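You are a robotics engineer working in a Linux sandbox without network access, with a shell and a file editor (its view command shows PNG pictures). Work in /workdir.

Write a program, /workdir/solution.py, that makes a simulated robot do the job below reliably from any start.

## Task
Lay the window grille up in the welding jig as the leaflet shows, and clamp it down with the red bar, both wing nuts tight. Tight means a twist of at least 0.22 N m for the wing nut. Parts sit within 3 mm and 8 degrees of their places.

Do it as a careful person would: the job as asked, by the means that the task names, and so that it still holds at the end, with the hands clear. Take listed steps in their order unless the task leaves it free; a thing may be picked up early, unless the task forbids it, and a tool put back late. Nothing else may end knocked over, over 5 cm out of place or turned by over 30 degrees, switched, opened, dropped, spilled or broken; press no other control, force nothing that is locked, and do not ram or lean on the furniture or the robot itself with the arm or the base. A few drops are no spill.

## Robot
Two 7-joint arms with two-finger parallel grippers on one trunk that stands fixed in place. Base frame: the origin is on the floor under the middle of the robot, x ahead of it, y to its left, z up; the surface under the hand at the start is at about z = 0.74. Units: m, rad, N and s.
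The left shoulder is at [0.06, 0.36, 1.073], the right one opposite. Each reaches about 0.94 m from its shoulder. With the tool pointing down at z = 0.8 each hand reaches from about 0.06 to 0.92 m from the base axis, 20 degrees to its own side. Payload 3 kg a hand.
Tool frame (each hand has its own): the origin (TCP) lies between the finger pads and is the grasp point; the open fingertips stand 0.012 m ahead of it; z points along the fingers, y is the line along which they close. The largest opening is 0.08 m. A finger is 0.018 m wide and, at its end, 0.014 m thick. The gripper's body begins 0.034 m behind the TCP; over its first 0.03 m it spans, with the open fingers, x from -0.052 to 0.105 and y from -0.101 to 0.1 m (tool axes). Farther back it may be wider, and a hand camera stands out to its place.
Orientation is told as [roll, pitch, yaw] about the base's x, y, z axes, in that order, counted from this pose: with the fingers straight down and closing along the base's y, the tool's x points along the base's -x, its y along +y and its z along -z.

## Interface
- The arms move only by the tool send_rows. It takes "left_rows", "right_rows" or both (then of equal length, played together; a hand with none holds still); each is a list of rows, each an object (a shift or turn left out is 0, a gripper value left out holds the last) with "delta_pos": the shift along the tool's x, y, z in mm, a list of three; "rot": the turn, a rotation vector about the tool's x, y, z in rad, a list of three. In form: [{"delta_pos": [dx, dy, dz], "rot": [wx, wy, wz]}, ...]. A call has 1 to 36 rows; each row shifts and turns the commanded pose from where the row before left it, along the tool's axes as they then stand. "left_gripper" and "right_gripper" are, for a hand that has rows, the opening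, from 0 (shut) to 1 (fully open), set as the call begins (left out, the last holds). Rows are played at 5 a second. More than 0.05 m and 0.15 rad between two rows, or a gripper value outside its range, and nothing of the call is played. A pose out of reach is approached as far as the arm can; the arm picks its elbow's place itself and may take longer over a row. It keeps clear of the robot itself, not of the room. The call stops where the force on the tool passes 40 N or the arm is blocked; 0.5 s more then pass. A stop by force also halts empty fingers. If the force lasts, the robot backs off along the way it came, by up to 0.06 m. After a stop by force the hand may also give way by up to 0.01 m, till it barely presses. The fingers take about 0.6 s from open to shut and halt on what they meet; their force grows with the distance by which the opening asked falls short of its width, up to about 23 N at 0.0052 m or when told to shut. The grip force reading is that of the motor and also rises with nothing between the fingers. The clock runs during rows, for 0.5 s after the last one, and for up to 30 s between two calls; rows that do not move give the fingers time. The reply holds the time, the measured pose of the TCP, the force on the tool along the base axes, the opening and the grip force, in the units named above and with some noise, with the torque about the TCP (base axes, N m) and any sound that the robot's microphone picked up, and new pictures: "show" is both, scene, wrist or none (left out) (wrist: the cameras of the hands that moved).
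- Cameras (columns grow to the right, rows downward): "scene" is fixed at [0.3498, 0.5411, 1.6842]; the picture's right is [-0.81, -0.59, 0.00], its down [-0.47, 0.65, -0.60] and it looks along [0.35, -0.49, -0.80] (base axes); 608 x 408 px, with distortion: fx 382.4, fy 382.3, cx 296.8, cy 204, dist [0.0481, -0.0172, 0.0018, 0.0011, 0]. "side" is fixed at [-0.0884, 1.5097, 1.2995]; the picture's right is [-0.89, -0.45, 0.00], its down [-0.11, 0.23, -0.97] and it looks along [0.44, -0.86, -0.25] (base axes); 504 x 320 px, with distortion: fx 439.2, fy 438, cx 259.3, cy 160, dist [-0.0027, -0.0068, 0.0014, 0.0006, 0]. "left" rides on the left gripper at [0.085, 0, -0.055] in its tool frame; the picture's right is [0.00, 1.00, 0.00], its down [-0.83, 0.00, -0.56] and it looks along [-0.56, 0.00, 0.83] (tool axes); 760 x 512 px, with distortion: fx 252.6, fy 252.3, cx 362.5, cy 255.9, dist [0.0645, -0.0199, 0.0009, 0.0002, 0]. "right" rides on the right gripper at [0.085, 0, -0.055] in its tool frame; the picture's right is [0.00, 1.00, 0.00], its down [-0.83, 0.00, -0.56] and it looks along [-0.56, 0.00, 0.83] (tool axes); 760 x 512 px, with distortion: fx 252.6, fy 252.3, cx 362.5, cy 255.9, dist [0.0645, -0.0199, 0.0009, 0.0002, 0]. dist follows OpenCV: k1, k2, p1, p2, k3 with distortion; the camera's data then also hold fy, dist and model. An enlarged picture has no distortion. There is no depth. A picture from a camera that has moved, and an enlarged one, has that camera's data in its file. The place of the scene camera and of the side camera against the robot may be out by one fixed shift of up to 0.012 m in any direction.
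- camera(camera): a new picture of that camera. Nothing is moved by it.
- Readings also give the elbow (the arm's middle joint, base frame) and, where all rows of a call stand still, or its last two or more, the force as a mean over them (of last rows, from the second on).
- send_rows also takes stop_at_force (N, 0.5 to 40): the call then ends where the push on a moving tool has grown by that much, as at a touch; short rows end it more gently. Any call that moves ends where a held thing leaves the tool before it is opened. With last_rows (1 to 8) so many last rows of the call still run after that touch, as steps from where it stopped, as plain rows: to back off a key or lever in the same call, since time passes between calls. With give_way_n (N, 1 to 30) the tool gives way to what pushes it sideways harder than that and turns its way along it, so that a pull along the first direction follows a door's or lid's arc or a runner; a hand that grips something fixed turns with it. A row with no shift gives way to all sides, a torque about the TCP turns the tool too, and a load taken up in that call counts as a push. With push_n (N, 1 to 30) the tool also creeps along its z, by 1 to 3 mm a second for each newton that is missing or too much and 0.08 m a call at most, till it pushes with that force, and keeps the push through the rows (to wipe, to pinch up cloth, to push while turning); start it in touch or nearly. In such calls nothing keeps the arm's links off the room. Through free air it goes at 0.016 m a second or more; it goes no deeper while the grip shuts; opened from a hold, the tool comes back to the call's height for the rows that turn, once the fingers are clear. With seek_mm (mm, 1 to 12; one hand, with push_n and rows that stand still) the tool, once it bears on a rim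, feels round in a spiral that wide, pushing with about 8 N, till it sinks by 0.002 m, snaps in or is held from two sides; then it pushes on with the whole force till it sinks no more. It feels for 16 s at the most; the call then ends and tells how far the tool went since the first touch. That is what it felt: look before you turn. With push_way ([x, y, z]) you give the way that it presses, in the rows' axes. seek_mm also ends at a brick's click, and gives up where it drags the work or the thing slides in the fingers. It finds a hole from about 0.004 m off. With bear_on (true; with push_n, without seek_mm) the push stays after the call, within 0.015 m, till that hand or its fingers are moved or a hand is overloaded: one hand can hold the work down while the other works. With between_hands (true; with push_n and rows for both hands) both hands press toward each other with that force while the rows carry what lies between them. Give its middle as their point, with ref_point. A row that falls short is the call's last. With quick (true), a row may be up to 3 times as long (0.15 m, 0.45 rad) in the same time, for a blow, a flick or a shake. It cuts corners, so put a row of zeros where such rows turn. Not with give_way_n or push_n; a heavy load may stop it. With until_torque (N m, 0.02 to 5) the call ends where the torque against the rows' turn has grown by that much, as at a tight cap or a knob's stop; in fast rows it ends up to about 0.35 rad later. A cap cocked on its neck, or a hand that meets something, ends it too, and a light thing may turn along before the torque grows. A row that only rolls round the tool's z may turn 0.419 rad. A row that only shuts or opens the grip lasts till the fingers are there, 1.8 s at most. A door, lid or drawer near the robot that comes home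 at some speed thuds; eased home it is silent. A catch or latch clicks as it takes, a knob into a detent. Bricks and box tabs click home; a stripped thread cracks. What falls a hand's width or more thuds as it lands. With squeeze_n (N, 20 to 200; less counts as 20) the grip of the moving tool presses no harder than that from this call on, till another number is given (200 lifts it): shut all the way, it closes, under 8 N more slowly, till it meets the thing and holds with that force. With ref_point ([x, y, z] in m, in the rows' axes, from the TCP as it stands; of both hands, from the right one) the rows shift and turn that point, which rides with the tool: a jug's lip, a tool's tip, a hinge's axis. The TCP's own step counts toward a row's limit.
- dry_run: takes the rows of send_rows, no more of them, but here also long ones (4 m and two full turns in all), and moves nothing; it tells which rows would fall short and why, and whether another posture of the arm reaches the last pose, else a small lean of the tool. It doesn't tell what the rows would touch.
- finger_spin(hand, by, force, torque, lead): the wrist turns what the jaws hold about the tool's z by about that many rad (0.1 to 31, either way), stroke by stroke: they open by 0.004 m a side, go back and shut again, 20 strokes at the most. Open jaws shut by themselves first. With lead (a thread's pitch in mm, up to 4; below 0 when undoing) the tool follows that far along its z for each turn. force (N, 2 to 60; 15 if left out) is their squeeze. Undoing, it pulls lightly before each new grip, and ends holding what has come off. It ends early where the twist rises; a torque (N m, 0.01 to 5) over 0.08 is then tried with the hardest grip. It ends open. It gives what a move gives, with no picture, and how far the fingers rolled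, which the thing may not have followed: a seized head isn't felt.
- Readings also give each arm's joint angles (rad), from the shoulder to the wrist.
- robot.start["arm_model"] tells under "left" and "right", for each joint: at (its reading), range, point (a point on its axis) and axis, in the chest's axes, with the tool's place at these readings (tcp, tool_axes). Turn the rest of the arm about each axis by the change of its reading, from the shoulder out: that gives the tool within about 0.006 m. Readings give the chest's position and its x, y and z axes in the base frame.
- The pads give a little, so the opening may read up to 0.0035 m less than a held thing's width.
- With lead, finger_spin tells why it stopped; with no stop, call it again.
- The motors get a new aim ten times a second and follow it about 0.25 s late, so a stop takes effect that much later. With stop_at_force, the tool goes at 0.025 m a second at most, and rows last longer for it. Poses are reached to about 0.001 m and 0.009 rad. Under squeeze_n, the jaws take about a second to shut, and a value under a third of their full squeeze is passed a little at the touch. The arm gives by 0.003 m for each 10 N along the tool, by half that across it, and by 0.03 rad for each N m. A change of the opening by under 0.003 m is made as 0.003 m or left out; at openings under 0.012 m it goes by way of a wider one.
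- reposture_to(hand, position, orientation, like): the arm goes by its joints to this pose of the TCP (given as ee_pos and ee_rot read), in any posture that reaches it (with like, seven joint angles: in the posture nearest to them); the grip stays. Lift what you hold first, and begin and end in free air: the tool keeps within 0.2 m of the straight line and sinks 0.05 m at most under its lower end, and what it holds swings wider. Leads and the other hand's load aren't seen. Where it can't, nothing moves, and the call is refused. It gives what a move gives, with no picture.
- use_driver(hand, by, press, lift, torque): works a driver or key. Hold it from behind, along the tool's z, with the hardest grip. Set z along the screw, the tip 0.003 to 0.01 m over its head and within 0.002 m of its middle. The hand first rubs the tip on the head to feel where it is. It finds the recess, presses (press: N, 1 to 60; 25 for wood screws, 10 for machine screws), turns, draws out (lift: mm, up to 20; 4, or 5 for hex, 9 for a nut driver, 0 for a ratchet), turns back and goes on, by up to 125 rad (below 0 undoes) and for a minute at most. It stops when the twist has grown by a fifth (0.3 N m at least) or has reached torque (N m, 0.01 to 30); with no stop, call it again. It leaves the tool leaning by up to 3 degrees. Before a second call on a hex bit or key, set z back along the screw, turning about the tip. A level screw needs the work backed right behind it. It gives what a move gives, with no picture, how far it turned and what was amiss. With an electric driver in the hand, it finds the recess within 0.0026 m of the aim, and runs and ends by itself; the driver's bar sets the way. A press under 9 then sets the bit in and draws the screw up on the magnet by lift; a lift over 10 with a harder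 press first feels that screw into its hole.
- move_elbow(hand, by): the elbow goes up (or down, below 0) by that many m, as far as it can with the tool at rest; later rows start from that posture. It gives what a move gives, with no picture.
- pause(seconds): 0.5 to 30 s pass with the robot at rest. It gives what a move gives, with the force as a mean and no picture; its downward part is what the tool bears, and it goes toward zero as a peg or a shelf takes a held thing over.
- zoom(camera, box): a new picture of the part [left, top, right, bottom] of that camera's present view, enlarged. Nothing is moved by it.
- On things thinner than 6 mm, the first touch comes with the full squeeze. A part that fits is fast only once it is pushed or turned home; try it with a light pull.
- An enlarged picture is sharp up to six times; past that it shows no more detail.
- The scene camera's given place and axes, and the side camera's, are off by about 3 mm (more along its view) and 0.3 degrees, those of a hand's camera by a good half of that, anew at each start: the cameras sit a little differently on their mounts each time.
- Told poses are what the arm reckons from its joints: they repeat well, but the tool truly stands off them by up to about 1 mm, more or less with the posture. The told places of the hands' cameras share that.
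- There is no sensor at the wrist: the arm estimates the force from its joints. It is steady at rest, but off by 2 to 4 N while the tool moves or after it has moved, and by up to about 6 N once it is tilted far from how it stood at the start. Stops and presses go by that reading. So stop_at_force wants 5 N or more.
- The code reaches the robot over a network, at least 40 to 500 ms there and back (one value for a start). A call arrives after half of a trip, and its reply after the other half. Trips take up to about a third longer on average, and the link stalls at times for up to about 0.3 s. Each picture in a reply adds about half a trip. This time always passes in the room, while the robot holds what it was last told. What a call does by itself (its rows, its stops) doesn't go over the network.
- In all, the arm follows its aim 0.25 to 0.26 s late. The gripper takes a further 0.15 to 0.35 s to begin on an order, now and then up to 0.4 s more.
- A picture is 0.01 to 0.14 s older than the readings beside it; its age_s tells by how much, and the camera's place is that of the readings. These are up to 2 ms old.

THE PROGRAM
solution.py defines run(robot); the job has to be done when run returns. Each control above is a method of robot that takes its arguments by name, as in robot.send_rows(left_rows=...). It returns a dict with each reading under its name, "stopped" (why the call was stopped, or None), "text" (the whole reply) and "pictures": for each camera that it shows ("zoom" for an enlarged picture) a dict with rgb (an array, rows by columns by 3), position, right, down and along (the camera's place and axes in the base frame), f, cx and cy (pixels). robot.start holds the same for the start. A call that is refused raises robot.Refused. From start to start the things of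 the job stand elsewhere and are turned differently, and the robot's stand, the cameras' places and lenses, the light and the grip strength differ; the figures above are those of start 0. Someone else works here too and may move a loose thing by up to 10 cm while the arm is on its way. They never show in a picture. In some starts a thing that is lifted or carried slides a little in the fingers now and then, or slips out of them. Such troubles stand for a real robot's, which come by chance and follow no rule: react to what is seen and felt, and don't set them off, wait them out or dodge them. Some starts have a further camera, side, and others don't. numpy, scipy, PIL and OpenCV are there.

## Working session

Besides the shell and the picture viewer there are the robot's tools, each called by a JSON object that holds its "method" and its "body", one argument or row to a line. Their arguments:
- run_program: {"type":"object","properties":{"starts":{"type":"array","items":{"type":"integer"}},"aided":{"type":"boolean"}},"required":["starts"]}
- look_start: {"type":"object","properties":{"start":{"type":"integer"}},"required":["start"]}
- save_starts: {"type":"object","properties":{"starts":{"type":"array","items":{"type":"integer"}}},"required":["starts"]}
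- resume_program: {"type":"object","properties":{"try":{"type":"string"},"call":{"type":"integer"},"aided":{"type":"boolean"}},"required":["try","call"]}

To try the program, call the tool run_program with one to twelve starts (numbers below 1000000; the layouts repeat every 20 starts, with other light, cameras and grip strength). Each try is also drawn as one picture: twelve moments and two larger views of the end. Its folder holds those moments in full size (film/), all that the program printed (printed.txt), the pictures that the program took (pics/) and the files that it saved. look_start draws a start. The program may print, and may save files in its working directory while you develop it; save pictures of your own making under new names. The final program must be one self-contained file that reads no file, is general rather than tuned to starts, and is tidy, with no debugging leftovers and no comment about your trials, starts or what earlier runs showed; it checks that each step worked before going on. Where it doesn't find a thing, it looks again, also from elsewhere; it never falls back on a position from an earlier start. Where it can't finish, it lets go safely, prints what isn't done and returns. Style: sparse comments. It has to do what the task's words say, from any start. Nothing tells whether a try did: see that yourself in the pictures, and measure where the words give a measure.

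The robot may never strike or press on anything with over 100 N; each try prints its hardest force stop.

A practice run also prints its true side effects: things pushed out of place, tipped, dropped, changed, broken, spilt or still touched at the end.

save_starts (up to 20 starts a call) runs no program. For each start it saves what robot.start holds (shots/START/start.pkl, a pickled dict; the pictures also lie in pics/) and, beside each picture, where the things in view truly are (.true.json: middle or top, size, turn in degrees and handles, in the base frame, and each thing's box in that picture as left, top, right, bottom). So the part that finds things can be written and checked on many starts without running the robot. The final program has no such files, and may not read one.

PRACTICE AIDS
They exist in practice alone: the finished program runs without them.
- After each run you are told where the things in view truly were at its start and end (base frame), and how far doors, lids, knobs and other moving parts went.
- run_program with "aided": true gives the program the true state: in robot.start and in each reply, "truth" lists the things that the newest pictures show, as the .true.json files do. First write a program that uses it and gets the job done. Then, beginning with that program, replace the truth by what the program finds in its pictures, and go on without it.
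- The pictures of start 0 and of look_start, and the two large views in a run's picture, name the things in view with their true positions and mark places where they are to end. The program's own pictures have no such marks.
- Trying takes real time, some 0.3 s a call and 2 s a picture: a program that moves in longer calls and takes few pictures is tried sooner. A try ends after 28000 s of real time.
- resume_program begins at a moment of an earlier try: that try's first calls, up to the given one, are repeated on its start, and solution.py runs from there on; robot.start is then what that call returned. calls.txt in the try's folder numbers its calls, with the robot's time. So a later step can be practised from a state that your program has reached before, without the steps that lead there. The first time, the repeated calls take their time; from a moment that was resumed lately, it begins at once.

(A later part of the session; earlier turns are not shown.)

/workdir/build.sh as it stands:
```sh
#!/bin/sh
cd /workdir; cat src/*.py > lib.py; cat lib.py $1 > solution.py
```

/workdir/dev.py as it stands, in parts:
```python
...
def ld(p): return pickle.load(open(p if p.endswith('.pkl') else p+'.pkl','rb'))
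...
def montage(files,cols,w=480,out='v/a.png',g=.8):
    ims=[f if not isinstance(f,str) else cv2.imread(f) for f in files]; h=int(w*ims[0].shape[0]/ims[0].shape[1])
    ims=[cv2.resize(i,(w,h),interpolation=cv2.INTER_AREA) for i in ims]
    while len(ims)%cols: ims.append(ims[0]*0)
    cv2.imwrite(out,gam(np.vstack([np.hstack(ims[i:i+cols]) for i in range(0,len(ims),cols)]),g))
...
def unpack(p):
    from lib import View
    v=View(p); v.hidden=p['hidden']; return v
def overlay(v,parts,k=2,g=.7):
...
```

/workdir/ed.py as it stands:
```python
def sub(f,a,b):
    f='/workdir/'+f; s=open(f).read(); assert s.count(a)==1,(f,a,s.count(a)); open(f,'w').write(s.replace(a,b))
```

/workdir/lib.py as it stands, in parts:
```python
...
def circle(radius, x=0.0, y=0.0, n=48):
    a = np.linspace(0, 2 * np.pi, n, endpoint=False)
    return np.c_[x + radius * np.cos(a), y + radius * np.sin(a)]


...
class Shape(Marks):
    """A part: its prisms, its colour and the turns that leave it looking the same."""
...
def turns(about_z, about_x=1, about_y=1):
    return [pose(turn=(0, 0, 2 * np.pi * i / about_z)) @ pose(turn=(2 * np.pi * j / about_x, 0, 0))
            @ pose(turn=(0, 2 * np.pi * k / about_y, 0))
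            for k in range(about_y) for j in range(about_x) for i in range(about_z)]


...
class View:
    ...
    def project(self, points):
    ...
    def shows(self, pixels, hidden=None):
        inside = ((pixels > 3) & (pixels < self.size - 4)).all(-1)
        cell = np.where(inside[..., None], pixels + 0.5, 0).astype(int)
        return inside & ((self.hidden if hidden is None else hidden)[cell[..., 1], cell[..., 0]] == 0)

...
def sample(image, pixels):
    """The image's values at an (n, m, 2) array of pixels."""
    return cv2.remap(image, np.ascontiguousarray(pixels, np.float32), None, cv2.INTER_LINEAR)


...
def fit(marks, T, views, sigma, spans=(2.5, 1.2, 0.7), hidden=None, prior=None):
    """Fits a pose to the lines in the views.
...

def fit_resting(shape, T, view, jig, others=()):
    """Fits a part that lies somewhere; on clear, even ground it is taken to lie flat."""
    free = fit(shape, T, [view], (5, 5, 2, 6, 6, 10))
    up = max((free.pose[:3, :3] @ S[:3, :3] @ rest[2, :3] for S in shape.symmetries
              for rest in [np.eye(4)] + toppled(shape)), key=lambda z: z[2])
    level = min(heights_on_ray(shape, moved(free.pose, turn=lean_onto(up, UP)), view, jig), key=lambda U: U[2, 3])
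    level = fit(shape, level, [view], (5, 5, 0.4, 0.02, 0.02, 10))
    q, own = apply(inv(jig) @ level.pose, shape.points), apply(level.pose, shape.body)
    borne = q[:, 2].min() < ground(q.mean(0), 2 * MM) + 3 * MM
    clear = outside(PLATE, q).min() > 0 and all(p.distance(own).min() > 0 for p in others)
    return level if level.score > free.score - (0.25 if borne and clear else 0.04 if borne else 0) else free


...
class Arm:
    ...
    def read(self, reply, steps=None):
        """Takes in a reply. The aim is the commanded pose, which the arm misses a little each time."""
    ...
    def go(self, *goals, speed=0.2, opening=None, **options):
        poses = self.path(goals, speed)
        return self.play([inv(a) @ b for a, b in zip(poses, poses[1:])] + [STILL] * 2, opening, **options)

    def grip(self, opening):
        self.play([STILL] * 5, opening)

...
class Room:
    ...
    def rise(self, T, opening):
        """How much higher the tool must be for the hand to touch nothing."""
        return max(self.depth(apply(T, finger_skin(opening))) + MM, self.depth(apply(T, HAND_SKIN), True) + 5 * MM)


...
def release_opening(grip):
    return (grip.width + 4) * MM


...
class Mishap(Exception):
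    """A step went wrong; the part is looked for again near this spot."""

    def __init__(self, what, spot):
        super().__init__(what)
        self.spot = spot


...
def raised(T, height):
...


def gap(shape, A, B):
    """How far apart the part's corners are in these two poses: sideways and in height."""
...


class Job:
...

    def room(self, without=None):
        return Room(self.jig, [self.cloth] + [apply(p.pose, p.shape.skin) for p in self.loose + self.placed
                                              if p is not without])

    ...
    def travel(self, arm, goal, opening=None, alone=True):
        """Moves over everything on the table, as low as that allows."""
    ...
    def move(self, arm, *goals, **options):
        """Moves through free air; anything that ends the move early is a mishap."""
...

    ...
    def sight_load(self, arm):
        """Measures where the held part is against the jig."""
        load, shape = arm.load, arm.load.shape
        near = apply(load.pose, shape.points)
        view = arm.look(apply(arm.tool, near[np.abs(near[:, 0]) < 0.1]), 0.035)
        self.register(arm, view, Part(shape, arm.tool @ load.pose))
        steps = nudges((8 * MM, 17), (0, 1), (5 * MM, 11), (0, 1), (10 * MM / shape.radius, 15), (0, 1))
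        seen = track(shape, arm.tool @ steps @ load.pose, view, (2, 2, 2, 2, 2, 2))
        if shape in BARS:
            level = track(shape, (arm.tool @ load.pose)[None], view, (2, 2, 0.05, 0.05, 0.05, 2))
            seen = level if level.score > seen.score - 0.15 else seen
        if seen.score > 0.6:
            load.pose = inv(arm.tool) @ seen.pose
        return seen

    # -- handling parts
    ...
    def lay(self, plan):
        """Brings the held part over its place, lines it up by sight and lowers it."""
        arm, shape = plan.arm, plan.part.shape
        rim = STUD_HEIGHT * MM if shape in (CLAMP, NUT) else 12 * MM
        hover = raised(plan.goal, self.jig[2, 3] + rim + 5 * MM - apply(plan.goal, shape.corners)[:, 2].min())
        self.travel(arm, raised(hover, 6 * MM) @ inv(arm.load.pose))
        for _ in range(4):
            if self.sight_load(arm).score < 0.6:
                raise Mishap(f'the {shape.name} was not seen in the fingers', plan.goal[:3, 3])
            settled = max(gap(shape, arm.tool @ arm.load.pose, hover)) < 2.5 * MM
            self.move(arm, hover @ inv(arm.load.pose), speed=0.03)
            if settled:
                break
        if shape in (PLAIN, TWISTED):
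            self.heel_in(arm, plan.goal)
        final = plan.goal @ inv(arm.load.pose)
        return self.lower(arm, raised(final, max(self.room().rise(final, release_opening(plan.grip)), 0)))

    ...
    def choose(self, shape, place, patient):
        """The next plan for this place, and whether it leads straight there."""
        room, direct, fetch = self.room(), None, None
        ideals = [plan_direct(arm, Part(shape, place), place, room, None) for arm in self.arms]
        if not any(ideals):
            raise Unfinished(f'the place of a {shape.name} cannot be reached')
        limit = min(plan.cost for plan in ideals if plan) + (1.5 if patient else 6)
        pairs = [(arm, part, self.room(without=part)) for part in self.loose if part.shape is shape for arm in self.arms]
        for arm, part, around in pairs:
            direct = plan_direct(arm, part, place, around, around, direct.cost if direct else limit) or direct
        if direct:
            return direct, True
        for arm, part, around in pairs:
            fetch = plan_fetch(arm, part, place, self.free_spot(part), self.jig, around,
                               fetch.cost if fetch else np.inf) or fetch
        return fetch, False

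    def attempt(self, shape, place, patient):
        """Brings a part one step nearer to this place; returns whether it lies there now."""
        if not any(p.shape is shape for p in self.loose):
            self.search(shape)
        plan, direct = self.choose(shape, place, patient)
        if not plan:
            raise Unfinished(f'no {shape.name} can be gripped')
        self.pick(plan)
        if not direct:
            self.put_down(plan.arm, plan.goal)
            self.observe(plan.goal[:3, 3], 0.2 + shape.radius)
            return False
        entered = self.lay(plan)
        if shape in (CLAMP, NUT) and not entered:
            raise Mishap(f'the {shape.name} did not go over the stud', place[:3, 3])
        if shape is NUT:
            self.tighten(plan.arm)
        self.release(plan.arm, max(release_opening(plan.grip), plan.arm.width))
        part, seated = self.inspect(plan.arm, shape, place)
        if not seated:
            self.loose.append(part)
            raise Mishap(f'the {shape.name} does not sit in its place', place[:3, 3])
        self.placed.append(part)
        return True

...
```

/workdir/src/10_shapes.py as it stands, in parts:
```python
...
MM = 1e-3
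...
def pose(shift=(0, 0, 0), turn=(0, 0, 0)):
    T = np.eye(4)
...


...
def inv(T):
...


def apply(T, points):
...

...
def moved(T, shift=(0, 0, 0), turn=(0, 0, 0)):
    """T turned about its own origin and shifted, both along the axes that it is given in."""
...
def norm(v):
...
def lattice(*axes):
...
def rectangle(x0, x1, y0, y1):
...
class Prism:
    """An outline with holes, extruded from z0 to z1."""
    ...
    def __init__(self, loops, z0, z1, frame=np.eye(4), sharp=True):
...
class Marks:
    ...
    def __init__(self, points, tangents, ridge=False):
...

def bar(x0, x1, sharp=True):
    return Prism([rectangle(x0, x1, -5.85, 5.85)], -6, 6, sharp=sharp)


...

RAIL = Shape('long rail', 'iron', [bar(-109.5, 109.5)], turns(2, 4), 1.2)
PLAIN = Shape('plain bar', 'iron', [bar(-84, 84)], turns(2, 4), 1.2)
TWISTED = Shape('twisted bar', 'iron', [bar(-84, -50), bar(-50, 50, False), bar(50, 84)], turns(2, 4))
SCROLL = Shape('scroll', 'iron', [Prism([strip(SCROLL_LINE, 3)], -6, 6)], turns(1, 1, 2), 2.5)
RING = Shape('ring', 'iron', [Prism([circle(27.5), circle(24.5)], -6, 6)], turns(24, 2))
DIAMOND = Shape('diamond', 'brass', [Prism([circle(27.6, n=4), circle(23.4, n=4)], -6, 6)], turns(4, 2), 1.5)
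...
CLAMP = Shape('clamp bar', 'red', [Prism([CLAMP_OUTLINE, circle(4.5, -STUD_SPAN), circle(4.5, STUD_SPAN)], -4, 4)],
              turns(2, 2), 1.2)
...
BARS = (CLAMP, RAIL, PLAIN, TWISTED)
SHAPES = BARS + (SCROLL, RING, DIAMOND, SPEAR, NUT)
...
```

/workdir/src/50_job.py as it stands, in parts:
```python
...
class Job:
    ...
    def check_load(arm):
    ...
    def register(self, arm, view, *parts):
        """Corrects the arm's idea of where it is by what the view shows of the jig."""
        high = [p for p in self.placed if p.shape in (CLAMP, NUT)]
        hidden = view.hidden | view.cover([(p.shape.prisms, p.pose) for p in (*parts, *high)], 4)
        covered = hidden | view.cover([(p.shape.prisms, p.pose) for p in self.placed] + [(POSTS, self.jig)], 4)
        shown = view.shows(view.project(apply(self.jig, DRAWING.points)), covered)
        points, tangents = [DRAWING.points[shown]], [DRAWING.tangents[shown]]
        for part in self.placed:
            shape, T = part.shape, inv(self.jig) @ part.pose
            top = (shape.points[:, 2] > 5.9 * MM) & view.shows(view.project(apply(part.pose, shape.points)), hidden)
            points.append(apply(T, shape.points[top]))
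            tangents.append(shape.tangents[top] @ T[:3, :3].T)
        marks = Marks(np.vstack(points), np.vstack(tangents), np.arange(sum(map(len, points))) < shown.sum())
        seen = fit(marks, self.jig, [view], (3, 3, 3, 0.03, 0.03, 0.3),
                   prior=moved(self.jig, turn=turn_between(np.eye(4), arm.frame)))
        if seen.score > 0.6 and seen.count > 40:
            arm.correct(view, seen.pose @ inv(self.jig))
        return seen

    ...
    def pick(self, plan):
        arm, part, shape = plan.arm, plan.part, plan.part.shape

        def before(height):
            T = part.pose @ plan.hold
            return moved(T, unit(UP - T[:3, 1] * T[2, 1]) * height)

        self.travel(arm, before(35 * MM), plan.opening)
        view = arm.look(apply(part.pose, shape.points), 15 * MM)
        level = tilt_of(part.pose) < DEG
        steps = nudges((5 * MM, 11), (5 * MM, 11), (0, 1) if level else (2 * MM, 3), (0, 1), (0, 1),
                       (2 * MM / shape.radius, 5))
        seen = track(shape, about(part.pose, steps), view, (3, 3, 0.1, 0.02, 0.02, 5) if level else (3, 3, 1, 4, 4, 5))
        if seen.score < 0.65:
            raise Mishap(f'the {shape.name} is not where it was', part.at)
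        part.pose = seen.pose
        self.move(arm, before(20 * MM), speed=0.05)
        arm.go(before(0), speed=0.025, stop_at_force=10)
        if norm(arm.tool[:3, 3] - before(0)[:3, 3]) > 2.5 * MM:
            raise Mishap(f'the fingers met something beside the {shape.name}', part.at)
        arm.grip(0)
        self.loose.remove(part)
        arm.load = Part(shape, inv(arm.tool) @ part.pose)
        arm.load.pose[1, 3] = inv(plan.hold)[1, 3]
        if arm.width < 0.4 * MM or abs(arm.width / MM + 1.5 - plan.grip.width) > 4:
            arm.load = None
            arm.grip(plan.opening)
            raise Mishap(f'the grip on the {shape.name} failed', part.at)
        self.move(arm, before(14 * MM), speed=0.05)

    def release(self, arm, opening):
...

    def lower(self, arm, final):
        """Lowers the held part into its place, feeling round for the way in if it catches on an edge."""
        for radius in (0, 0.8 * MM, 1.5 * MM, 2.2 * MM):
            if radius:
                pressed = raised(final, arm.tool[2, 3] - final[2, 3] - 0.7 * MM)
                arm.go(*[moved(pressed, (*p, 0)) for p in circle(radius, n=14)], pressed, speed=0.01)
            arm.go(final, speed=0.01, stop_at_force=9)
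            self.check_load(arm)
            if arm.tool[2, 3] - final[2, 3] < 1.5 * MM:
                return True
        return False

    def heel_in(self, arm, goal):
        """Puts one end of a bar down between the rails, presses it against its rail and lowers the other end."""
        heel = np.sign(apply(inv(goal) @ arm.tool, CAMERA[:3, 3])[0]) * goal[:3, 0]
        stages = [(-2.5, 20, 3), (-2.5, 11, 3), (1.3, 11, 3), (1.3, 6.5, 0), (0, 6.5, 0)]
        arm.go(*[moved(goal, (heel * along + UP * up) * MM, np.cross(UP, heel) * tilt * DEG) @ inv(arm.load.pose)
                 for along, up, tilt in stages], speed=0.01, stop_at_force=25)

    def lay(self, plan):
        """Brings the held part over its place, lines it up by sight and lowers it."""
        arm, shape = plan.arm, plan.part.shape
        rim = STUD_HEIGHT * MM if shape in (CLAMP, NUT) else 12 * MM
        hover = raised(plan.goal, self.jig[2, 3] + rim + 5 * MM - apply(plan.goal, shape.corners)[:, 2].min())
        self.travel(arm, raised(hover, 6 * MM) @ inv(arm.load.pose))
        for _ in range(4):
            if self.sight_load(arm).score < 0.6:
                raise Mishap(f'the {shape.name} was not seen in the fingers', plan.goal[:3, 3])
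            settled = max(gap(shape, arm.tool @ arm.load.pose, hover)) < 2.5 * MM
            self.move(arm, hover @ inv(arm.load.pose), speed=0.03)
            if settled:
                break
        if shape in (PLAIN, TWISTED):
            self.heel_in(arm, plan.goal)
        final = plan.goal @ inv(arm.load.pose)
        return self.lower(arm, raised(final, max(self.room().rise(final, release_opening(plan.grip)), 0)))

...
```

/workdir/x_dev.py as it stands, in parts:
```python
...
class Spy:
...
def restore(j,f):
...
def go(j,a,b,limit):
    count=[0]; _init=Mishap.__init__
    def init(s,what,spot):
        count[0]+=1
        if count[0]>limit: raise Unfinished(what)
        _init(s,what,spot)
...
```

{"method": "resume_program", "body": {
  "try": "010_start0",
  "call": 57,
  "aided": true
}}

```text
start 0: the program ran to its end; ended at 335 s after 84 calls; force stops 0; side effects: none; picture: runs/014_start0/film.png
truly, at the start (base frame, m): long rail middle [0.725, 0.301, 0.756], turned -90.0 degrees; long rail middle [0.725, 0.337, 0.756], turned -90.0 degrees; plain bar middle [0.725, 0.229, 0.756], turned -90.0 degrees; plain bar middle [0.725, 0.265, 0.756], turned -90.0 degrees; twisted bar middle [0.725, 0.157, 0.756], turned -90.0 degrees; twisted bar middle [0.725, 0.193, 0.756], turned -90.0 degrees; iron scroll middle [0.823, -0.235, 0.756], turned -90.0 degrees; iron scroll middle [0.823, -0.321, 0.756], turned -90.0 degrees; iron scroll middle [0.883, -0.419, 0.756], turned -45.0 degrees; iron scroll middle [0.709, -0.235, 0.756], turned -90.0 degrees; iron ring middle [0.723, -0.321, 0.756], turned -90.0 degrees; iron ring middle [0.758, -0.434, 0.756], turned -13.0 degrees; brass diamond middle [0.609, -0.235, 0.756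], turned -90.0 degrees; brass spear tip middle [0.431, -0.252, 0.746], turned -68.0 degrees; brass spear tip middle [0.524, -0.202, 0.746], turned -38.0 degrees; clamp bar middle [0.727, 0.392, 0.754], turned 83.0 degrees
truly, at the end (base frame, m): long rail middle [0.798, -0.025, 0.762], turned -180.0 degrees; long rail middle [0.616, -0.025, 0.762], turned -180.0 degrees; plain bar middle [0.707, 0.079, 0.762], turned -90.0 degrees; plain bar middle [0.707, -0.128, 0.762], turned 90.0 degrees; twisted bar middle [0.725, 0.157, 0.756], turned -90.0 degrees; twisted bar middle [0.711, -0.059, 0.768], turned -90.0 degrees; iron scroll middle [0.823, -0.235, 0.756], turned -90.0 degrees; iron scroll middle [0.823, -0.321, 0.756], turned -90.0 degrees; iron scroll middle [0.883, -0.419, 0.756], turned -45.0 degrees; iron scroll middle [0.709, -0.235, 0.756], turned -90.0 degrees; iron ring middle [0.723, -0.321, 0.756], turned -90.0 degrees; iron ring middle [0.758, -0.434, 0.756], turned -13.0 degrees; brass diamond middle [0.609, -0.235, 0.756], turned -90.0 degrees; brass spear tip middle [0.431, -0.252, 0.746], turned -68.0 degrees; brass spear tip middle [0.524, -0.202, 0.746], turned -38.0 degrees; clamp bar middle [0.727, 0.392, 0.754], turned 83.0 degrees
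.1 -0. ][ 0.  -0.   0.3] true [0.616, -0.025, 0.762] y-180.0 t0
#76 == 2 plain bar cpu3
  #76 choose True l c1.2 at[722.9 266.5 755.2] t0 g-24/90/12 o24 tcp9 p20 roll0 sl20
  #78 track 0.96 [-0.9 -1.8 -0. ][ 0. -0. -0.]
  #81 grip 11.8
  #85 track 0.84 [-0.6  0.2 -1.5][ 0.1  0.8 -0.3]
  #85 track 0.97 [-0.7  0.2  0. ][ 0.  -0.  -0.1]
  #87 track 0.90 [ 0.3 -0.1 -1.7][-0.   0.4 -0.2]
  #87 track 0.98 [ 0.4  0.  -0. ][-0.   0.  -0.1]
  #90 lower True [0.4 0.2 0.6][-0.1  0.2  0.2] F[ 2.6 -0.9 -0.3] w11.8 partz 7.0
  #94 track 0.77 [ 0.2 -2.  -4.5][12.6 -0.7  0.1]
  #94 inspect True 0.93 [ 0.4  0.  -0. ][-0.   0.   0.1] true [0.707, -0.128, 0.762] y90.0 t0
#94 == 3 plain bar cpu4
  #94 choose True l c0.5 at[723.7 228.1 755.1] t0 g-18/90/12 o24 tcp8 p10 roll0 sl79
  #96 track 0.89 [-1.3  0.7 -0. ][ 0.   0.  -0.1]
  #99 grip 12.0
  #102 track 0.98 [-0.   0.  -2.7][-0.   0.9  0.1]
  #102 track 0.98 [-0.1 -0.   0. ][0.  0.  0.1]
  #104 track 0.82 [-1.7 -0.2 -4.1][-0.2  6.  -0.1]
  #104 track 0.97 [-0.1 -0.1  0. ][ 0.   0.  -0.1]
  #107 lower True [-0.5  0.5 -0.1][ 0.1  0.  -0. ] F[ 1.1  0.2 -1.9] w11.8 partz 12.1
  #111 track 0.75 [-1.2 -0.8 -3. ][12.7 -0.1 -0.4]
  #111 inspect True 0.93 [-0.6  0.4  0. ][-0. -0. -0.] true [0.707, 0.079, 0.762] y-90.0 t0
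#111 == 4 twisted bar cpu6
  #111 choose True l c0.0 at[723.6 192.8 755.2] t0 g0/90/12 o24 tcp7 p-0 roll0 sl30
  #113 track 0.71 [-1.3  0.3  0. ][-0.  -0.   0.1]
  #116 grip 11.8
  #119 track 0.96 [-2.6 -0.1  1.1][0.2 1.1 0. ]
  #119 track 0.82 [-2.6  0.1 -0. ][ 0.  -0.  -0.1]
  #121 track 0.88 [-1.3 -0.2  1.5][0.1 1.1 0.1]
  #121 track 0.83 [-1.3 -0.2  0. ][-0.  0.  0.]
    #124 ! ['stopped in row 6 (left hand): touch']
    #126 ! ['stopped in row 5 (left hand): touch']
    #128 ! ['stopped in row 5 (left hand): touch']
  #130 lower False [ 0.7 -0.5  5.3][-0.  -0.  -0.2] F[-0.5  0.3  6.2] w11.8 partz 11.3
  #134 track 0.73 [ 4.3  0.2 -1.1][37.6 -5.6  1.5]
  #134 inspect False 0.73 [4.3 0.2 6.4][ 0.  -4.7 -0.1] true [0.711, -0.059, 0.768] y-90.0 t4
the twisted bar does not sit in its place; trying again
  #137 observe cl74 tw74 tw67 sc96 sc94 sc92 sc91 ri83 ri80 di97 sp90 sp86 wi80 wi74/t90
  #137 choose True r c0.0 at[709.3 -59.4 761.1] t0 g0/90/12 o24 tcp7 p-0 roll0 sl87
  #139 track 0.58 [-3.9 -0.9 -0. ][-0.   0.  -0.5]
the twisted bar is not where it was; trying again
  #141 observe cl74 tw76 tw75 sc96 sc94 sc92 sc91 ri83 ri80 di97 sp90 sp86 wi80 wi74/t90
UNFINISHED the place of a twisted bar cannot be reached
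```

```bash
cd /workdir; cat >> dev.py <<'EOF'
def crops(files,point,half=50,k=4,cols=2):
    from lib import apply,SHAPES
    ims=[]
    for f in files:
        d=ld(f); v=unpack(d); sh={s.name:s for s in SHAPES}[d['shape']]
        u=np.clip(v.project(point(d,v)).astype(int),half,v.size-half)
        for parts in ([],[(sh,d['guess'])],[(sh,d['found'])]):
            ims.append(overlay(v,parts,k)[(u[1]-half)*k:(u[1]+half)*k,(u[0]-half)*k:(u[0]+half)*k])
    montage(ims,3,2*half*k,g=1)
def near_end(d,v):
    from lib import apply,norm
    P=apply(d['found'],[[.084,0,0],[-.084,0,0]]); return P[norm(P-v.eye).argmin()]
EOF
python3 -c "
from dev import *
crops([f'runs/014_start0/o{n:04d}' for n in (119,121,104)],near_end)"
```

```text
(no output)
```

View /workdir/v/a.png

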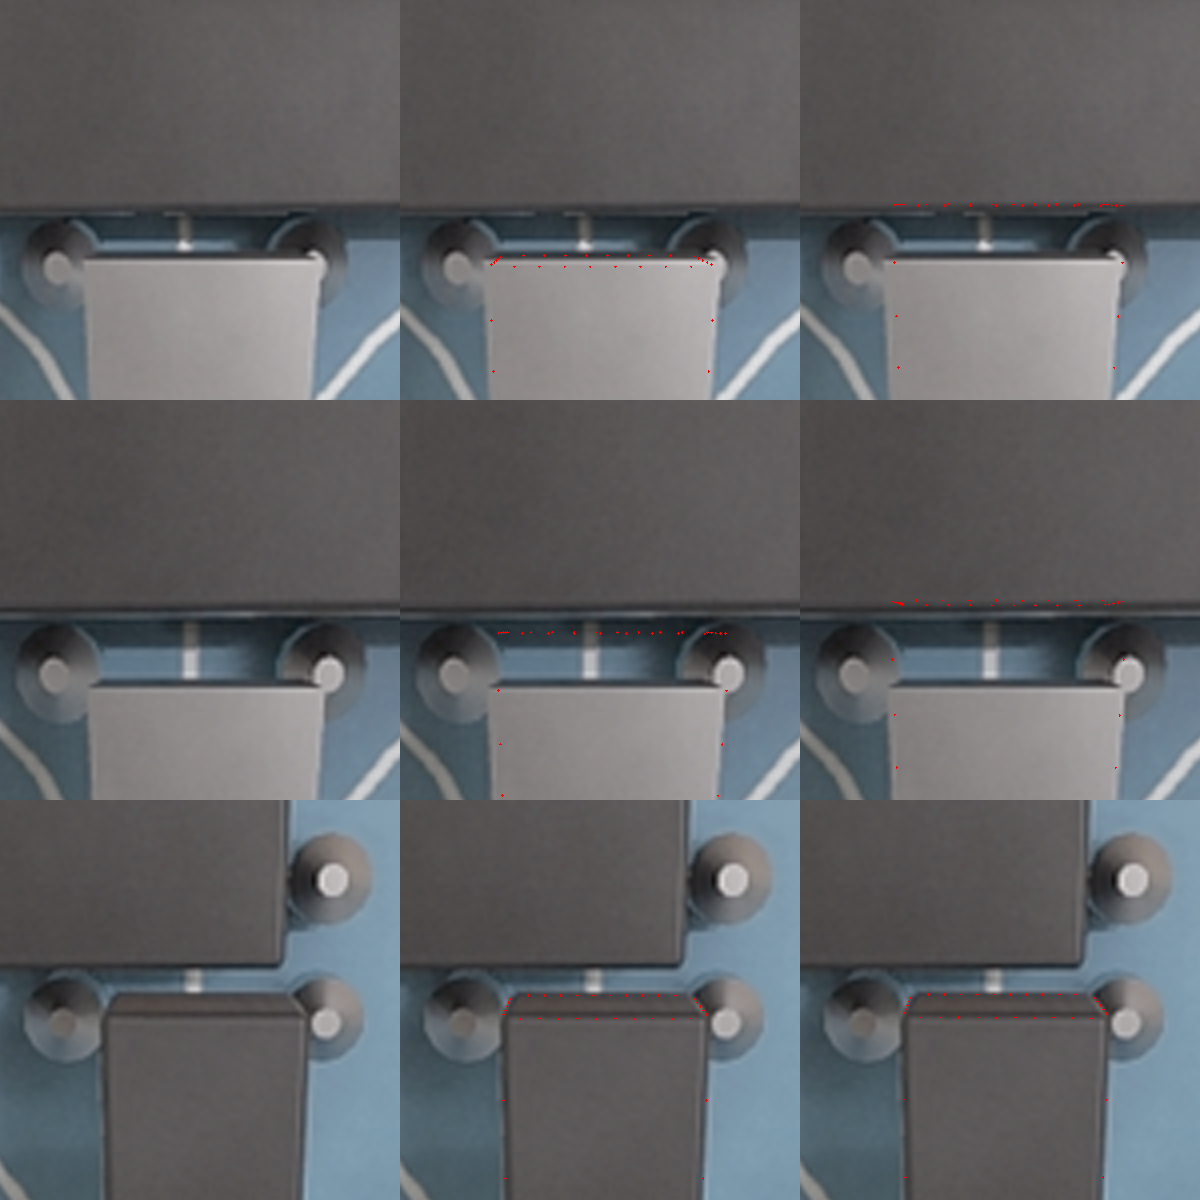

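```bash
cd /workdir; export OMP_NUM_THREADS=1 OPENBLAS_NUM_THREADS=1; python3 - <<'EOF'
from ed import sub
sub('src/10_shapes.py','''def bar(x0, x1, sharp=True):
    return Prism([rectangle(x0, x1, -5.85, 5.85)], -6, 6, sharp=sharp)''','''def bar(x0, x1, sharp=True, bevel=0.0):
    return Prism([rectangle(x0, x1, bevel - 6, 6 - bevel)], -6, 6, sharp=sharp)''')
sub('src/10_shapes.py','bar(-109.5, 109.5)','bar(-109.5, 109.5, bevel=0.2)')
sub('src/10_shapes.py','[bar(-84, 84)]','[bar(-84, 84, bevel=0.2)]')
sub('src/25_detect.py','''def fit_resting(''','''def with_end_found(shape, T, view):
    """The bar shifted so that its nearer end lies on the first sharp edge across its top, or None."""
    side, xs = np.sign(apply(inv(T), view.eye)[0]), np.arange(-14, 14, 0.1) * MM
    points = lattice(side * (shape.high[0] + xs), np.linspace(-4, 4, 17) * MM, [shape.high[2]])
    pixels = view.project(apply(T, points)).reshape(len(xs), -1, 2)
    profile = sample(view.log, pixels)
    step = norm(np.median(profile[6:] - profile[:-6], axis=1)) * view.shows(pixels[6:]).all(1)
    if step.max() < 0.06:
        return None
    first = (step > 0.06).argmax()
    return T @ pose((side * xs[3 + first + step[first:first + 7].argmax()], 0, 0))


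def fit_resting(''')
sub('src/50_job.py','''        if seen.score > 0.6:
            load.pose = inv(arm.tool) @ seen.pose
        return seen
''','''        found = with_end_found(shape, seen.pose, view) if shape in (RAIL, PLAIN, TWISTED) else seen.pose
        if seen.score < 0.6 or found is None:
            raise Mishap(f'the {shape.name} does not lie in the fingers as it should')
        load.pose = inv(arm.tool) @ found
''')
sub('src/50_job.py','''        self.travel(arm, raised(hover, 6 * MM) @ inv(arm.load.pose))
        for _ in range(4):
            if self.sight_load(arm).score < 0.6:
                raise Mishap(f'the {shape.name} was not seen in the fingers', plan.goal[:3, 3])
            settled = max(gap(shape, arm.tool @ arm.load.pose, hover)) < 2.5 * MM
            self.move(arm, hover @ inv(arm.load.pose), speed=0.03)
            if settled:
                break
''','''        shown = moved(hover, (-18 * MM * (shape is CLAMP), 0, 3 * MM))
        self.travel(arm, raised(shown, 4 * MM) @ inv(arm.load.pose))
        for _ in range(4):
            self.sight_load(arm)
            if max(gap(shape, arm.tool @ arm.load.pose, shown)) < 2.5 * MM:
                break
            self.move(arm, shown @ inv(arm.load.pose), speed=0.03)
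        self.move(arm, hover @ inv(arm.load.pose), speed=0.03)
''')
sub('src/50_job.py','def __init__(self, what, spot):','def __init__(self, what, spot=None):')
sub('src/50_job.py',"does not sit in its place', place[:3, 3])","does not sit in its place')")
sub('src/50_job.py',"did not go over the stud', place[:3, 3])","did not go over the stud')")
sub('src/50_job.py',"def room(self, without=None):","def room(self, without=()):")
sub('src/50_job.py',"if p is not without])","if p not in without])")
sub('src/50_job.py',"self.room(without=part)","self.room(without=[part])")
sub('src/50_job.py',"room, direct, fetch = self.room(), None, None","room, direct, fetch = self.room(without=self.loose), None, None")
sub('x_dev.py',"def init(s,what,spot):","def init(s,what,spot=None):")
EOF
cat x_dev.py - > x_test.py <<'EOF'
def run(robot):
    j=Job(Spy(robot)); restore(j,'/workdir/runs/014_start0/state111.pkl')
    go(j,4,18,2)
EOF
sh build.sh x_test.py; cat > t5.py <<'EOF'
from dev import ld,unpack
from lib import *
N={s.name:s for s in SHAPES}
for r,ns in (('013',(68,70,84,86,88,101,103,116,118,120,135,137,139,141)),('014',(85,87,102,104,119,121))):
  for n in ns:
    d=ld(f'runs/{r}_start0/o{n:04d}'); v=unpack(d); T=with_end_found(N[d['shape']],d['found'],v); print(n,d['shape'][:2],None if T is None else round((inv(d['found'])@T)[0,3]*1e3,1),end='; ')
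EOF
python3 t5.py; sed -n '108,112p' runs/014_start0/calls.txt; wc -l runs/014_start0/calls.txt
```

```text
68 lo 0.0; 70 lo 0.0; 84 pl 0.6; 86 pl 0.7; 88 pl 1.1; 101 pl 0.0; 103 pl -0.1; 116 tw -0.1; 118 tw 2.0; 120 tw -0.1; 135 tw 1.2; 137 tw 0.1; 139 tw -0.1; 141 tw -0.1; 85 pl -0.3; 87 pl 0.1; 102 pl 0.1; 104 pl 0.1; 119 tw 2.4; 121 tw 3.7; 108 255.5 s send_rows
109 258.1 s send_rows
110 262.4 s send_rows
111 262.7 s zoom
112 266.6 s send_rows
141 runs/014_start0/calls.txt
```

{"method": "resume_program", "body": {
  "try": "014_start0",
  "call": 111,
  "aided": true
}}

```text
start 0: the program ran to its end; ended at 558 s after 139 calls; force stops 0; side effects: none; picture: runs/015_start0/film.png
truly, at the start (base frame, m): long rail middle [0.725, 0.301, 0.756], turned -90.0 degrees; long rail middle [0.725, 0.337, 0.756], turned -90.0 degrees; plain bar middle [0.725, 0.229, 0.756], turned -90.0 degrees; plain bar middle [0.725, 0.265, 0.756], turned -90.0 degrees; twisted bar middle [0.725, 0.157, 0.756], turned -90.0 degrees; twisted bar middle [0.725, 0.193, 0.756], turned -90.0 degrees; iron scroll middle [0.823, -0.235, 0.756], turned -90.0 degrees; iron scroll middle [0.823, -0.321, 0.756], turned -90.0 degrees; iron scroll middle [0.883, -0.419, 0.756], turned -45.0 degrees; iron scroll middle [0.709, -0.235, 0.756], turned -90.0 degrees; iron ring middle [0.723, -0.321, 0.756], turned -90.0 degrees; iron ring middle [0.758, -0.434, 0.756], turned -13.0 degrees; brass diamond middle [0.609, -0.235, 0.756], turned -90.0 degrees; brass spear tip middle [0.431, -0.252, 0.746], turned -68.0 degrees; brass spear tip middle [0.524, -0.202, 0.746], turned -38.0 degrees; clamp bar middle [0.727, 0.392, 0.754], turned 83.0 degrees
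truly, at the end (base frame, m): long rail middle [0.798, -0.025, 0.762], turned -180.0 degrees; long rail middle [0.616, -0.025, 0.762], turned -180.0 degrees; plain bar middle [0.707, 0.079, 0.762], turned -90.0 degrees; plain bar middle [0.707, -0.129, 0.762], turned 90.0 degrees; twisted bar middle [0.707, 0.009, 0.762], turned -90.0 degrees; twisted bar middle [0.708, -0.059, 0.762], turned -90.0 degrees; iron scroll middle [0.749, 0.045, 0.762], turned -90.0 degrees; iron scroll middle [0.748, -0.094, 0.762], turned 90.0 degrees; iron scroll middle [0.664, 0.045, 0.762], turned -90.0 degrees; iron scroll middle [0.665, -0.095, 0.762], turned 90.0 degrees; iron ring middle [0.723, -0.321, 0.756], turned -90.0 degrees; iron ring middle [0.763, -0.026, 0.768], turned 7.0 degrees; brass diamond middle [0.609, -0.235, 0.756], turned -90.0 degrees; brass spear tip middle [0.431, -0.252, 0.746], turned -68.0 degrees; brass spear tip middle [0.524, -0.202, 0.746], turned -38.0 degrees; clamp bar middle [0.727, 0.392, 0.754], turned 83.0 degrees
  #172 track 0.98 [-0.3  1.2 -0.1][ 0.   0.  -0.1]
  #175 grip 15.6
  #178 track 0.94 [ 0.   0.2 -0.4][0.3 0.1 0.2]
  #180 track 0.93 [ 0.   0.  -0.1][-0.1 -0.1  0.1]
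  #182 lower True [-0.2 -0.  -0.1][ 0.2 -0.1 -0. ] F[-0.2  0.8 -2.3] w15.6 partz 5.9
  #186 track 0.60 [-1.9 -1.7 -4.5][-5.4  9.   0.4]
  #186 inspect True 0.89 [-0.3 -0.6 -0. ][ 0.  -0.  -0.2] true [0.665, -0.095, 0.762] y90.0 t0
#186 == 8 scroll cpu10
  #186 choose True r c1.4 at[ 821.2 -235.2  755.1] t0 g0/90/52 o64 tcp13 p-5 roll0 sl17
  #188 track 0.96 [ 0.8  0.9 -0. ][-0.   0.   0.2]
  #191 grip 50.6
  #194 track 0.86 [ 0.3 -0.1 -0.5][-0.1 -0.1  0.8]
  #196 track 0.86 [-0.  0. -0.][-0.1 -0.   0.1]
  #198 lower True [0.3 0.6 0.7][0.2 0.2 0.1] F[-1.3 -0.5 -2.7] w50.6 partz 12.5
  #202 track 0.72 [-1.6 -1.4 -4.5][ 6.9 -5.8  0.3]
  #202 inspect True 0.92 [-0.1  0.2  0. ][ 0.  -0.  -0.4] true [0.749, 0.045, 0.762] y-90.0 t0
#202 == 9 scroll cpu11
  #202 choose True r c1.9 at[ 881.3 -418.7  755. ] t0 g0/90/52 o64 tcp14 p-15 roll0 sl111
  #204 track 0.91 [ 0.9 -0.3  0.1][ 0.  -0.   0.1]
  #207 grip 50.4
  #210 track 0.87 [ 0.9 -0.1  0. ][-0.1 -0.3  2.1]
  #212 track 0.89 [-0.2  0.1  0.1][-0.   0.   0.2]
  #214 lower True [1.  0.1 0. ][-0.  -0.1 -0.2] F[ 0.3  1.  -1.1] w50.4 partz 12.6
  #218 track 0.94 [ 1.5 -0.5 -1.5][  5.9 -15.6  -0.3]
  #218 inspect False 0.94 [ 1.6 -0.5  6. ][-1.1 -8.4 -0.9] true [0.667, 0.044, 0.768] y-91.0 t8
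the scroll does not sit in its place; trying again
  #218 choose True r c0.9 at[665.2  43.5 767.3] t8 g0/0/16 o19 tcp6 p0 roll0 sl78
  #220 track 0.92 [ 0.1 -0.4  0.4][-0.4  0.1  0. ]
  #223 grip 15.8
  #226 track 0.93 [0.  0.5 0.2][-0.5  0.   0.1]
  #228 track 0.92 [0. 0. 0.][ 0. -0. -0.]
  #230 lower True [-0.1  0.2  0.3][ 0.3 -0.2 -0.1] F[ 0.4 -1.  -1. ] w15.8 partz 7.6
  #234 track 0.74 [-2.2 -1.3 -4.5][ 6.9 -5.9  0.7]
  #234 inspect True 0.87 [-0.8  0.2  0. ][ 0.  -0.   0.1] true [0.664, 0.045, 0.762] y-90.0 t0
#234 == 10 ring cpu14
  #234 choose True r c1.0 at[ 756.5 -433.4  755.2] t0 g0/140/56 o68 tcp11 p-0 roll0 sl23
  #236 track 0.77 [ 0.7 -0.9 -0. ][-0.  -0.   0.1]
  #239 grip 55.4
  #242 track 0.68 [ 0.6  1.5 -1.5][ 1.6 -0.7 -0. ]
  #244 track 0.66 [-0.2 -0.3  0.3][ 0.   0.4 -0.1]
  #246 lower True [0.6 0.2 1.5][-0.3  0.   0.2] F[-1.2 -0.7  0.8] w55.4 partz 13.0
  #250 track 0.69 [ 0.  -0.1 -3. ][-3.9  7.2 -0.8]
  #250 inspect False 0.69 [ 0.  -0.1  4.5][-11.    0.1  -0.1] true [0.763, -0.026, 0.768] y7.0 t13
UNFINISHED the ring does not sit in its place
```

```bash
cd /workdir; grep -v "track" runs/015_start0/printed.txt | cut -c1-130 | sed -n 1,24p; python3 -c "
from dev import *
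montage([f'runs/015_start0/o{n:04d}.jpg' for n in (236,244,250,212)],2,760)"
```

```text
#113 == 4 twisted bar cpu1
  #113 choose True l c0.0 at[723.6 192.8 755.2] t0 g0/90/12 o24 tcp7 p-0 roll0 sl30
  #118 grip 11.8
  #126 lower True [ 0.  -0.4 -0.1][ 0.1 -0.1 -0.1] F[ 2.6 -0.4 -2. ] w11.8 partz 5.9
  #130 inspect True 0.79 [0.3 0.2 0. ][-0.  -0.  -0.2] true [0.708, -0.059, 0.762] y-90.0 t0
#130 == 5 twisted bar cpu2
  #130 choose True l c0.0 at[723.6 156.6 755.2] t0 g0/90/12 o24 tcp7 p-0 roll0 sl65
  #135 grip 11.8
  #143 lower True [ 0.3 -0.4  0.2][-0.  -0.  -0.1] F[ 1.2  0.  -1.7] w11.8 partz 6.2
  #147 inspect True 0.83 [ 0.2 -0.   0. ][-0.  -0.   0.2] true [0.707, 0.01, 0.762] y-90.0 t0
#147 == 6 scroll cpu4
  #147 choose True r c0.9 at[ 822.2 -321.   754.8] t0 g0/0/16 o19 tcp7 p-0 roll0 sl59
    #152 ! ['stopped in row 6 (right hand): touch']
the fingers met something beside the scroll; trying again
  #154 observe cl74 sc94 sc94 sc92 sc90 ri81 ri80 di97 sp90 sp86 wi80 wi74/t90
  #154 choose True r c0.9 at[ 821.6 -321.   755. ] t0 g0/0/16 o19 tcp7 p-0 roll0 sl59
  #159 grip 15.6
  #166 lower True [-0.1  0.1 -0.3][-0.1 -0.2  0. ] F[-0.8  0.3 -0.2] w15.6 partz 5.8
  #170 inspect True 0.92 [-1.1 -0.5 -0. ][ 0.  -0.  -0.2] true [0.748, -0.094, 0.762] y90.0 t0
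#170 == 7 scroll cpu9
  #170 choose True r c0.9 at[ 708.1 -235.3  755. ] t0 g0/0/16 o19 tcp7 p-0 roll0 sl136
  #175 grip 15.6
  #182 lower True [-0.2 -0.  -0.1][ 0.2 -0.1 -0. ] F[-0.2  0.8 -2.3] w15.6 partz 5.9
  #186 inspect True 0.89 [-0.3 -0.6 -0. ][ 0.  -0.  -0.2] true [0.665, -0.095, 0.762] y90.0 t0
```

View /workdir/v/a.png

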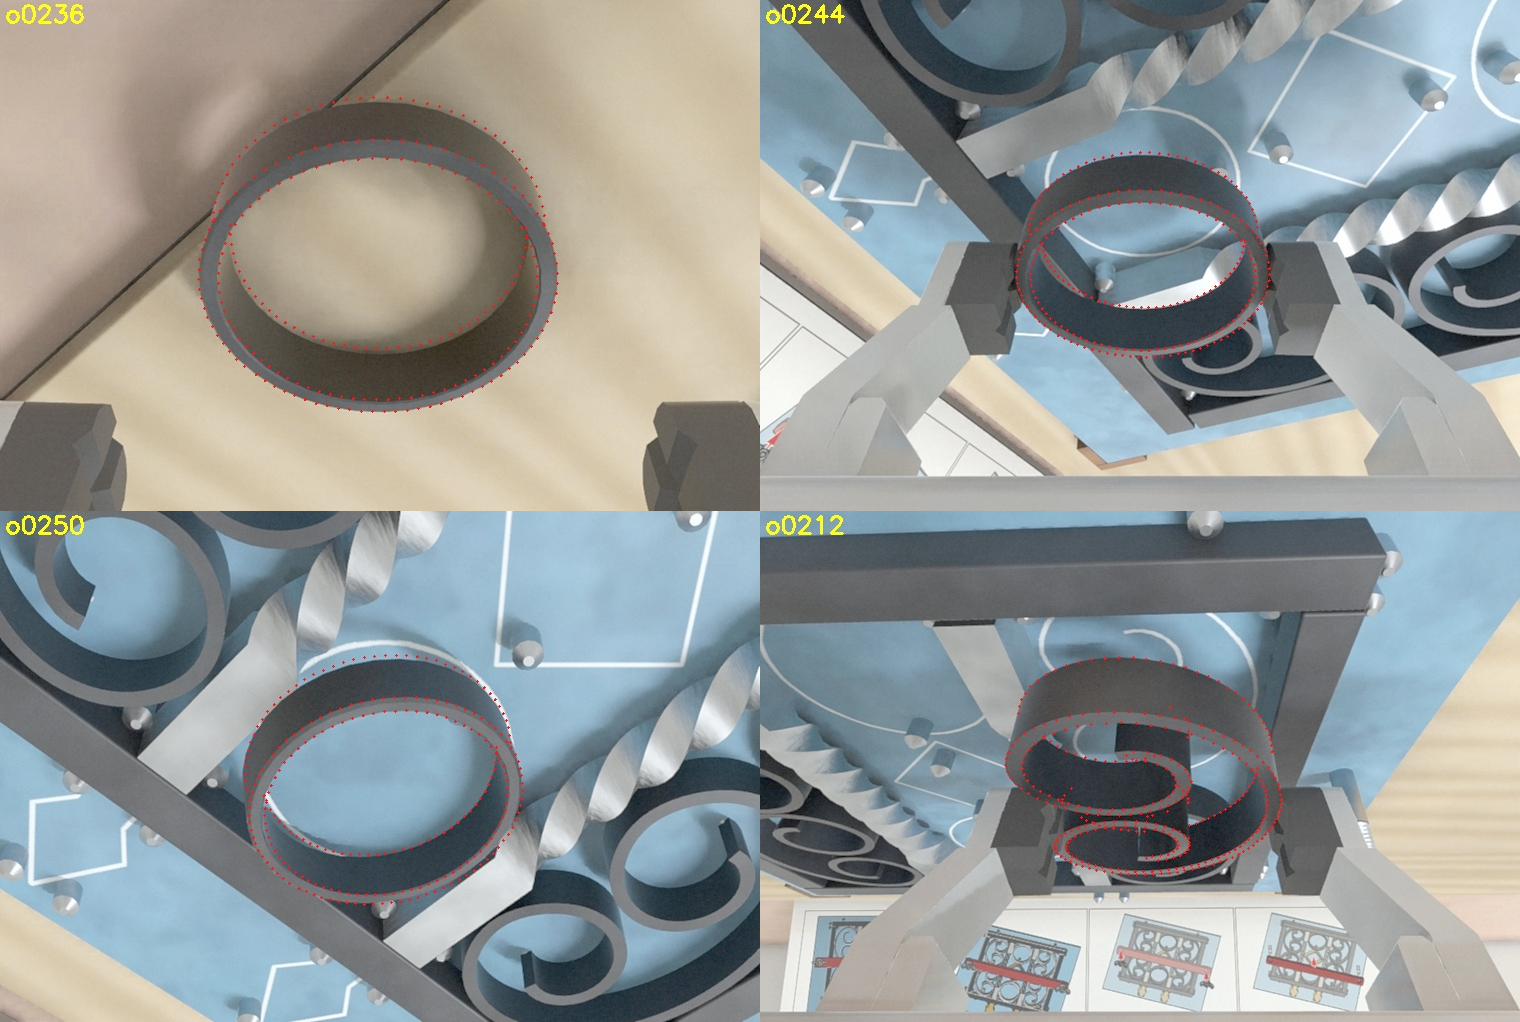

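```bash
cd /workdir; export OMP_NUM_THREADS=1 OPENBLAS_NUM_THREADS=1; cat > t5.py <<'EOF'
from dev import ld,unpack
from lib import *
np.set_printoptions(precision=2,suppress=True,linewidth=200)
D=[ld(f) for f in ['runs/013_start0/o0235','runs/015_start0/o0236','runs/015_start0/o0244','runs/015_start0/o0250']]; V=[unpack(d) for d in D]
out=[]
for ro in (27.2,27.4,27.6,27.8):
  for w in (2.4,2.6,2.8):
    for h in (5.5,5.7,5.85):
      S=Shape('r','iron',[Prism([circle(ro),circle(ro-w)],-h,h)],turns(1))
      F=[fit(S,d['found'],[v],(3,3,3,3,3,1),(1.5,1,.5,.4)) for d,v in zip(D,V)]
      out.append((np.mean([f.score for f in F]),ro,w,h,np.array([f.score for f in F]),np.array([f.pose[2,3]*1e3 for f in F])))
for o in sorted(out,key=lambda o:-o[0])[:10]: print(*o)
EOF
python3 t5.py
```

```text
0.9699601453614083 27.6 2.8 5.5 [0.98 0.98 0.97 0.95] [754.5  755.12 782.81 766.45]
0.9696835460048709 27.8 2.8 5.5 [0.98 0.98 0.97 0.95] [753.78 754.39 782.35 765.19]
0.9694554088211036 27.2 2.6 5.5 [0.97 0.97 0.98 0.95] [755.59 756.28 783.65 768.45]
0.9666339991857523 27.6 2.6 5.5 [0.99 0.98 0.98 0.92] [754.28 754.99 782.71 766.28]
0.9662287270562653 27.8 2.6 5.7 [0.98 0.98 0.96 0.95] [753.23 753.83 781.9  764.12]
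0.963912863450867 27.2 2.8 5.5 [0.97 0.99 0.96 0.94] [755.96 756.59 783.6  768.8 ]
0.9613723422303583 27.6 2.6 5.7 [0.97 0.98 0.96 0.93] [753.86 754.5  782.27 765.35]
0.9607028070964339 27.4 2.8 5.5 [0.97 0.97 0.96 0.94] [755.21 755.88 783.41 767.59]
0.9602018772661369 27.4 2.6 5.5 [0.97 0.98 0.96 0.93] [754.96 755.63 783.12 767.36]
0.9589872331241576 27.8 2.6 5.5 [0.97 0.98 0.94 0.94] [753.64 754.36 782.25 765.14]
```

```bash
cd /workdir; python3 - <<'EOF'
from ed import sub
sub('src/10_shapes.py',"circle(27.5), circle(24.5)], -6, 6)","circle(27.6), circle(24.8)], -5.6, 5.6)")
sub('src/50_job.py',"> 5.9 * MM","> 5 * MM")
s=open('src/50_job.py').read()
a=s.index("    def lower(self"); b=s.index("    def heel_in")
s=s[:a]+'''    def lower(self, arm, final, shallow):
        """Lowers the held part, circling for the way in. In a shallow grip it can catch on an edge unfelt."""
        for radius in (0, 1.5 * MM, 0.8 * MM, 2.3 * MM):
            if radius:
                pressed = raised(final, max(arm.tool[2, 3] - final[2, 3] - 0.7 * MM, 0.5 * MM))
                arm.go(*[moved(pressed, (*p, 0)) for p in circle(radius, n=12)], pressed, speed=0.01)
            arm.go(final, speed=0.01, stop_at_force=9)
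            self.check_load(arm)
            if arm.tool[2, 3] - final[2, 3] < 1.5 * MM and (radius or not shallow):
                return True
        return False

'''+s[b:]
open('src/50_job.py','w').write(s)
sub('src/50_job.py','''        return self.lower(arm, raised(final, max(self.room().rise(final, release_opening(plan.grip)), 0)))''',
'''        rise = max(self.room().rise(final, release_opening(plan.grip)), 0)
        return self.lower(arm, raised(final, rise), rise > 2 * MM and shape not in BARS)''')
sub('src/50_job.py','''            raise Mishap(f'the fingers met something''','''            arm.go(before(25 * MM), speed=0.05)
            raise Mishap(f'the fingers met something''')
sub('src/50_job.py','''            arm.load = None
            arm.grip(plan.opening)
''','''            self.release(arm, plan.opening)
''')
EOF
cat x_dev.py - > x_test.py <<'EOF'
def run(robot):
    j=Job(Spy(robot)); restore(j,'/workdir/runs/015_start0/state234.pkl')
    go(j,10,18,3)
EOF
sh build.sh x_test.py
```

```text
(no output)
```

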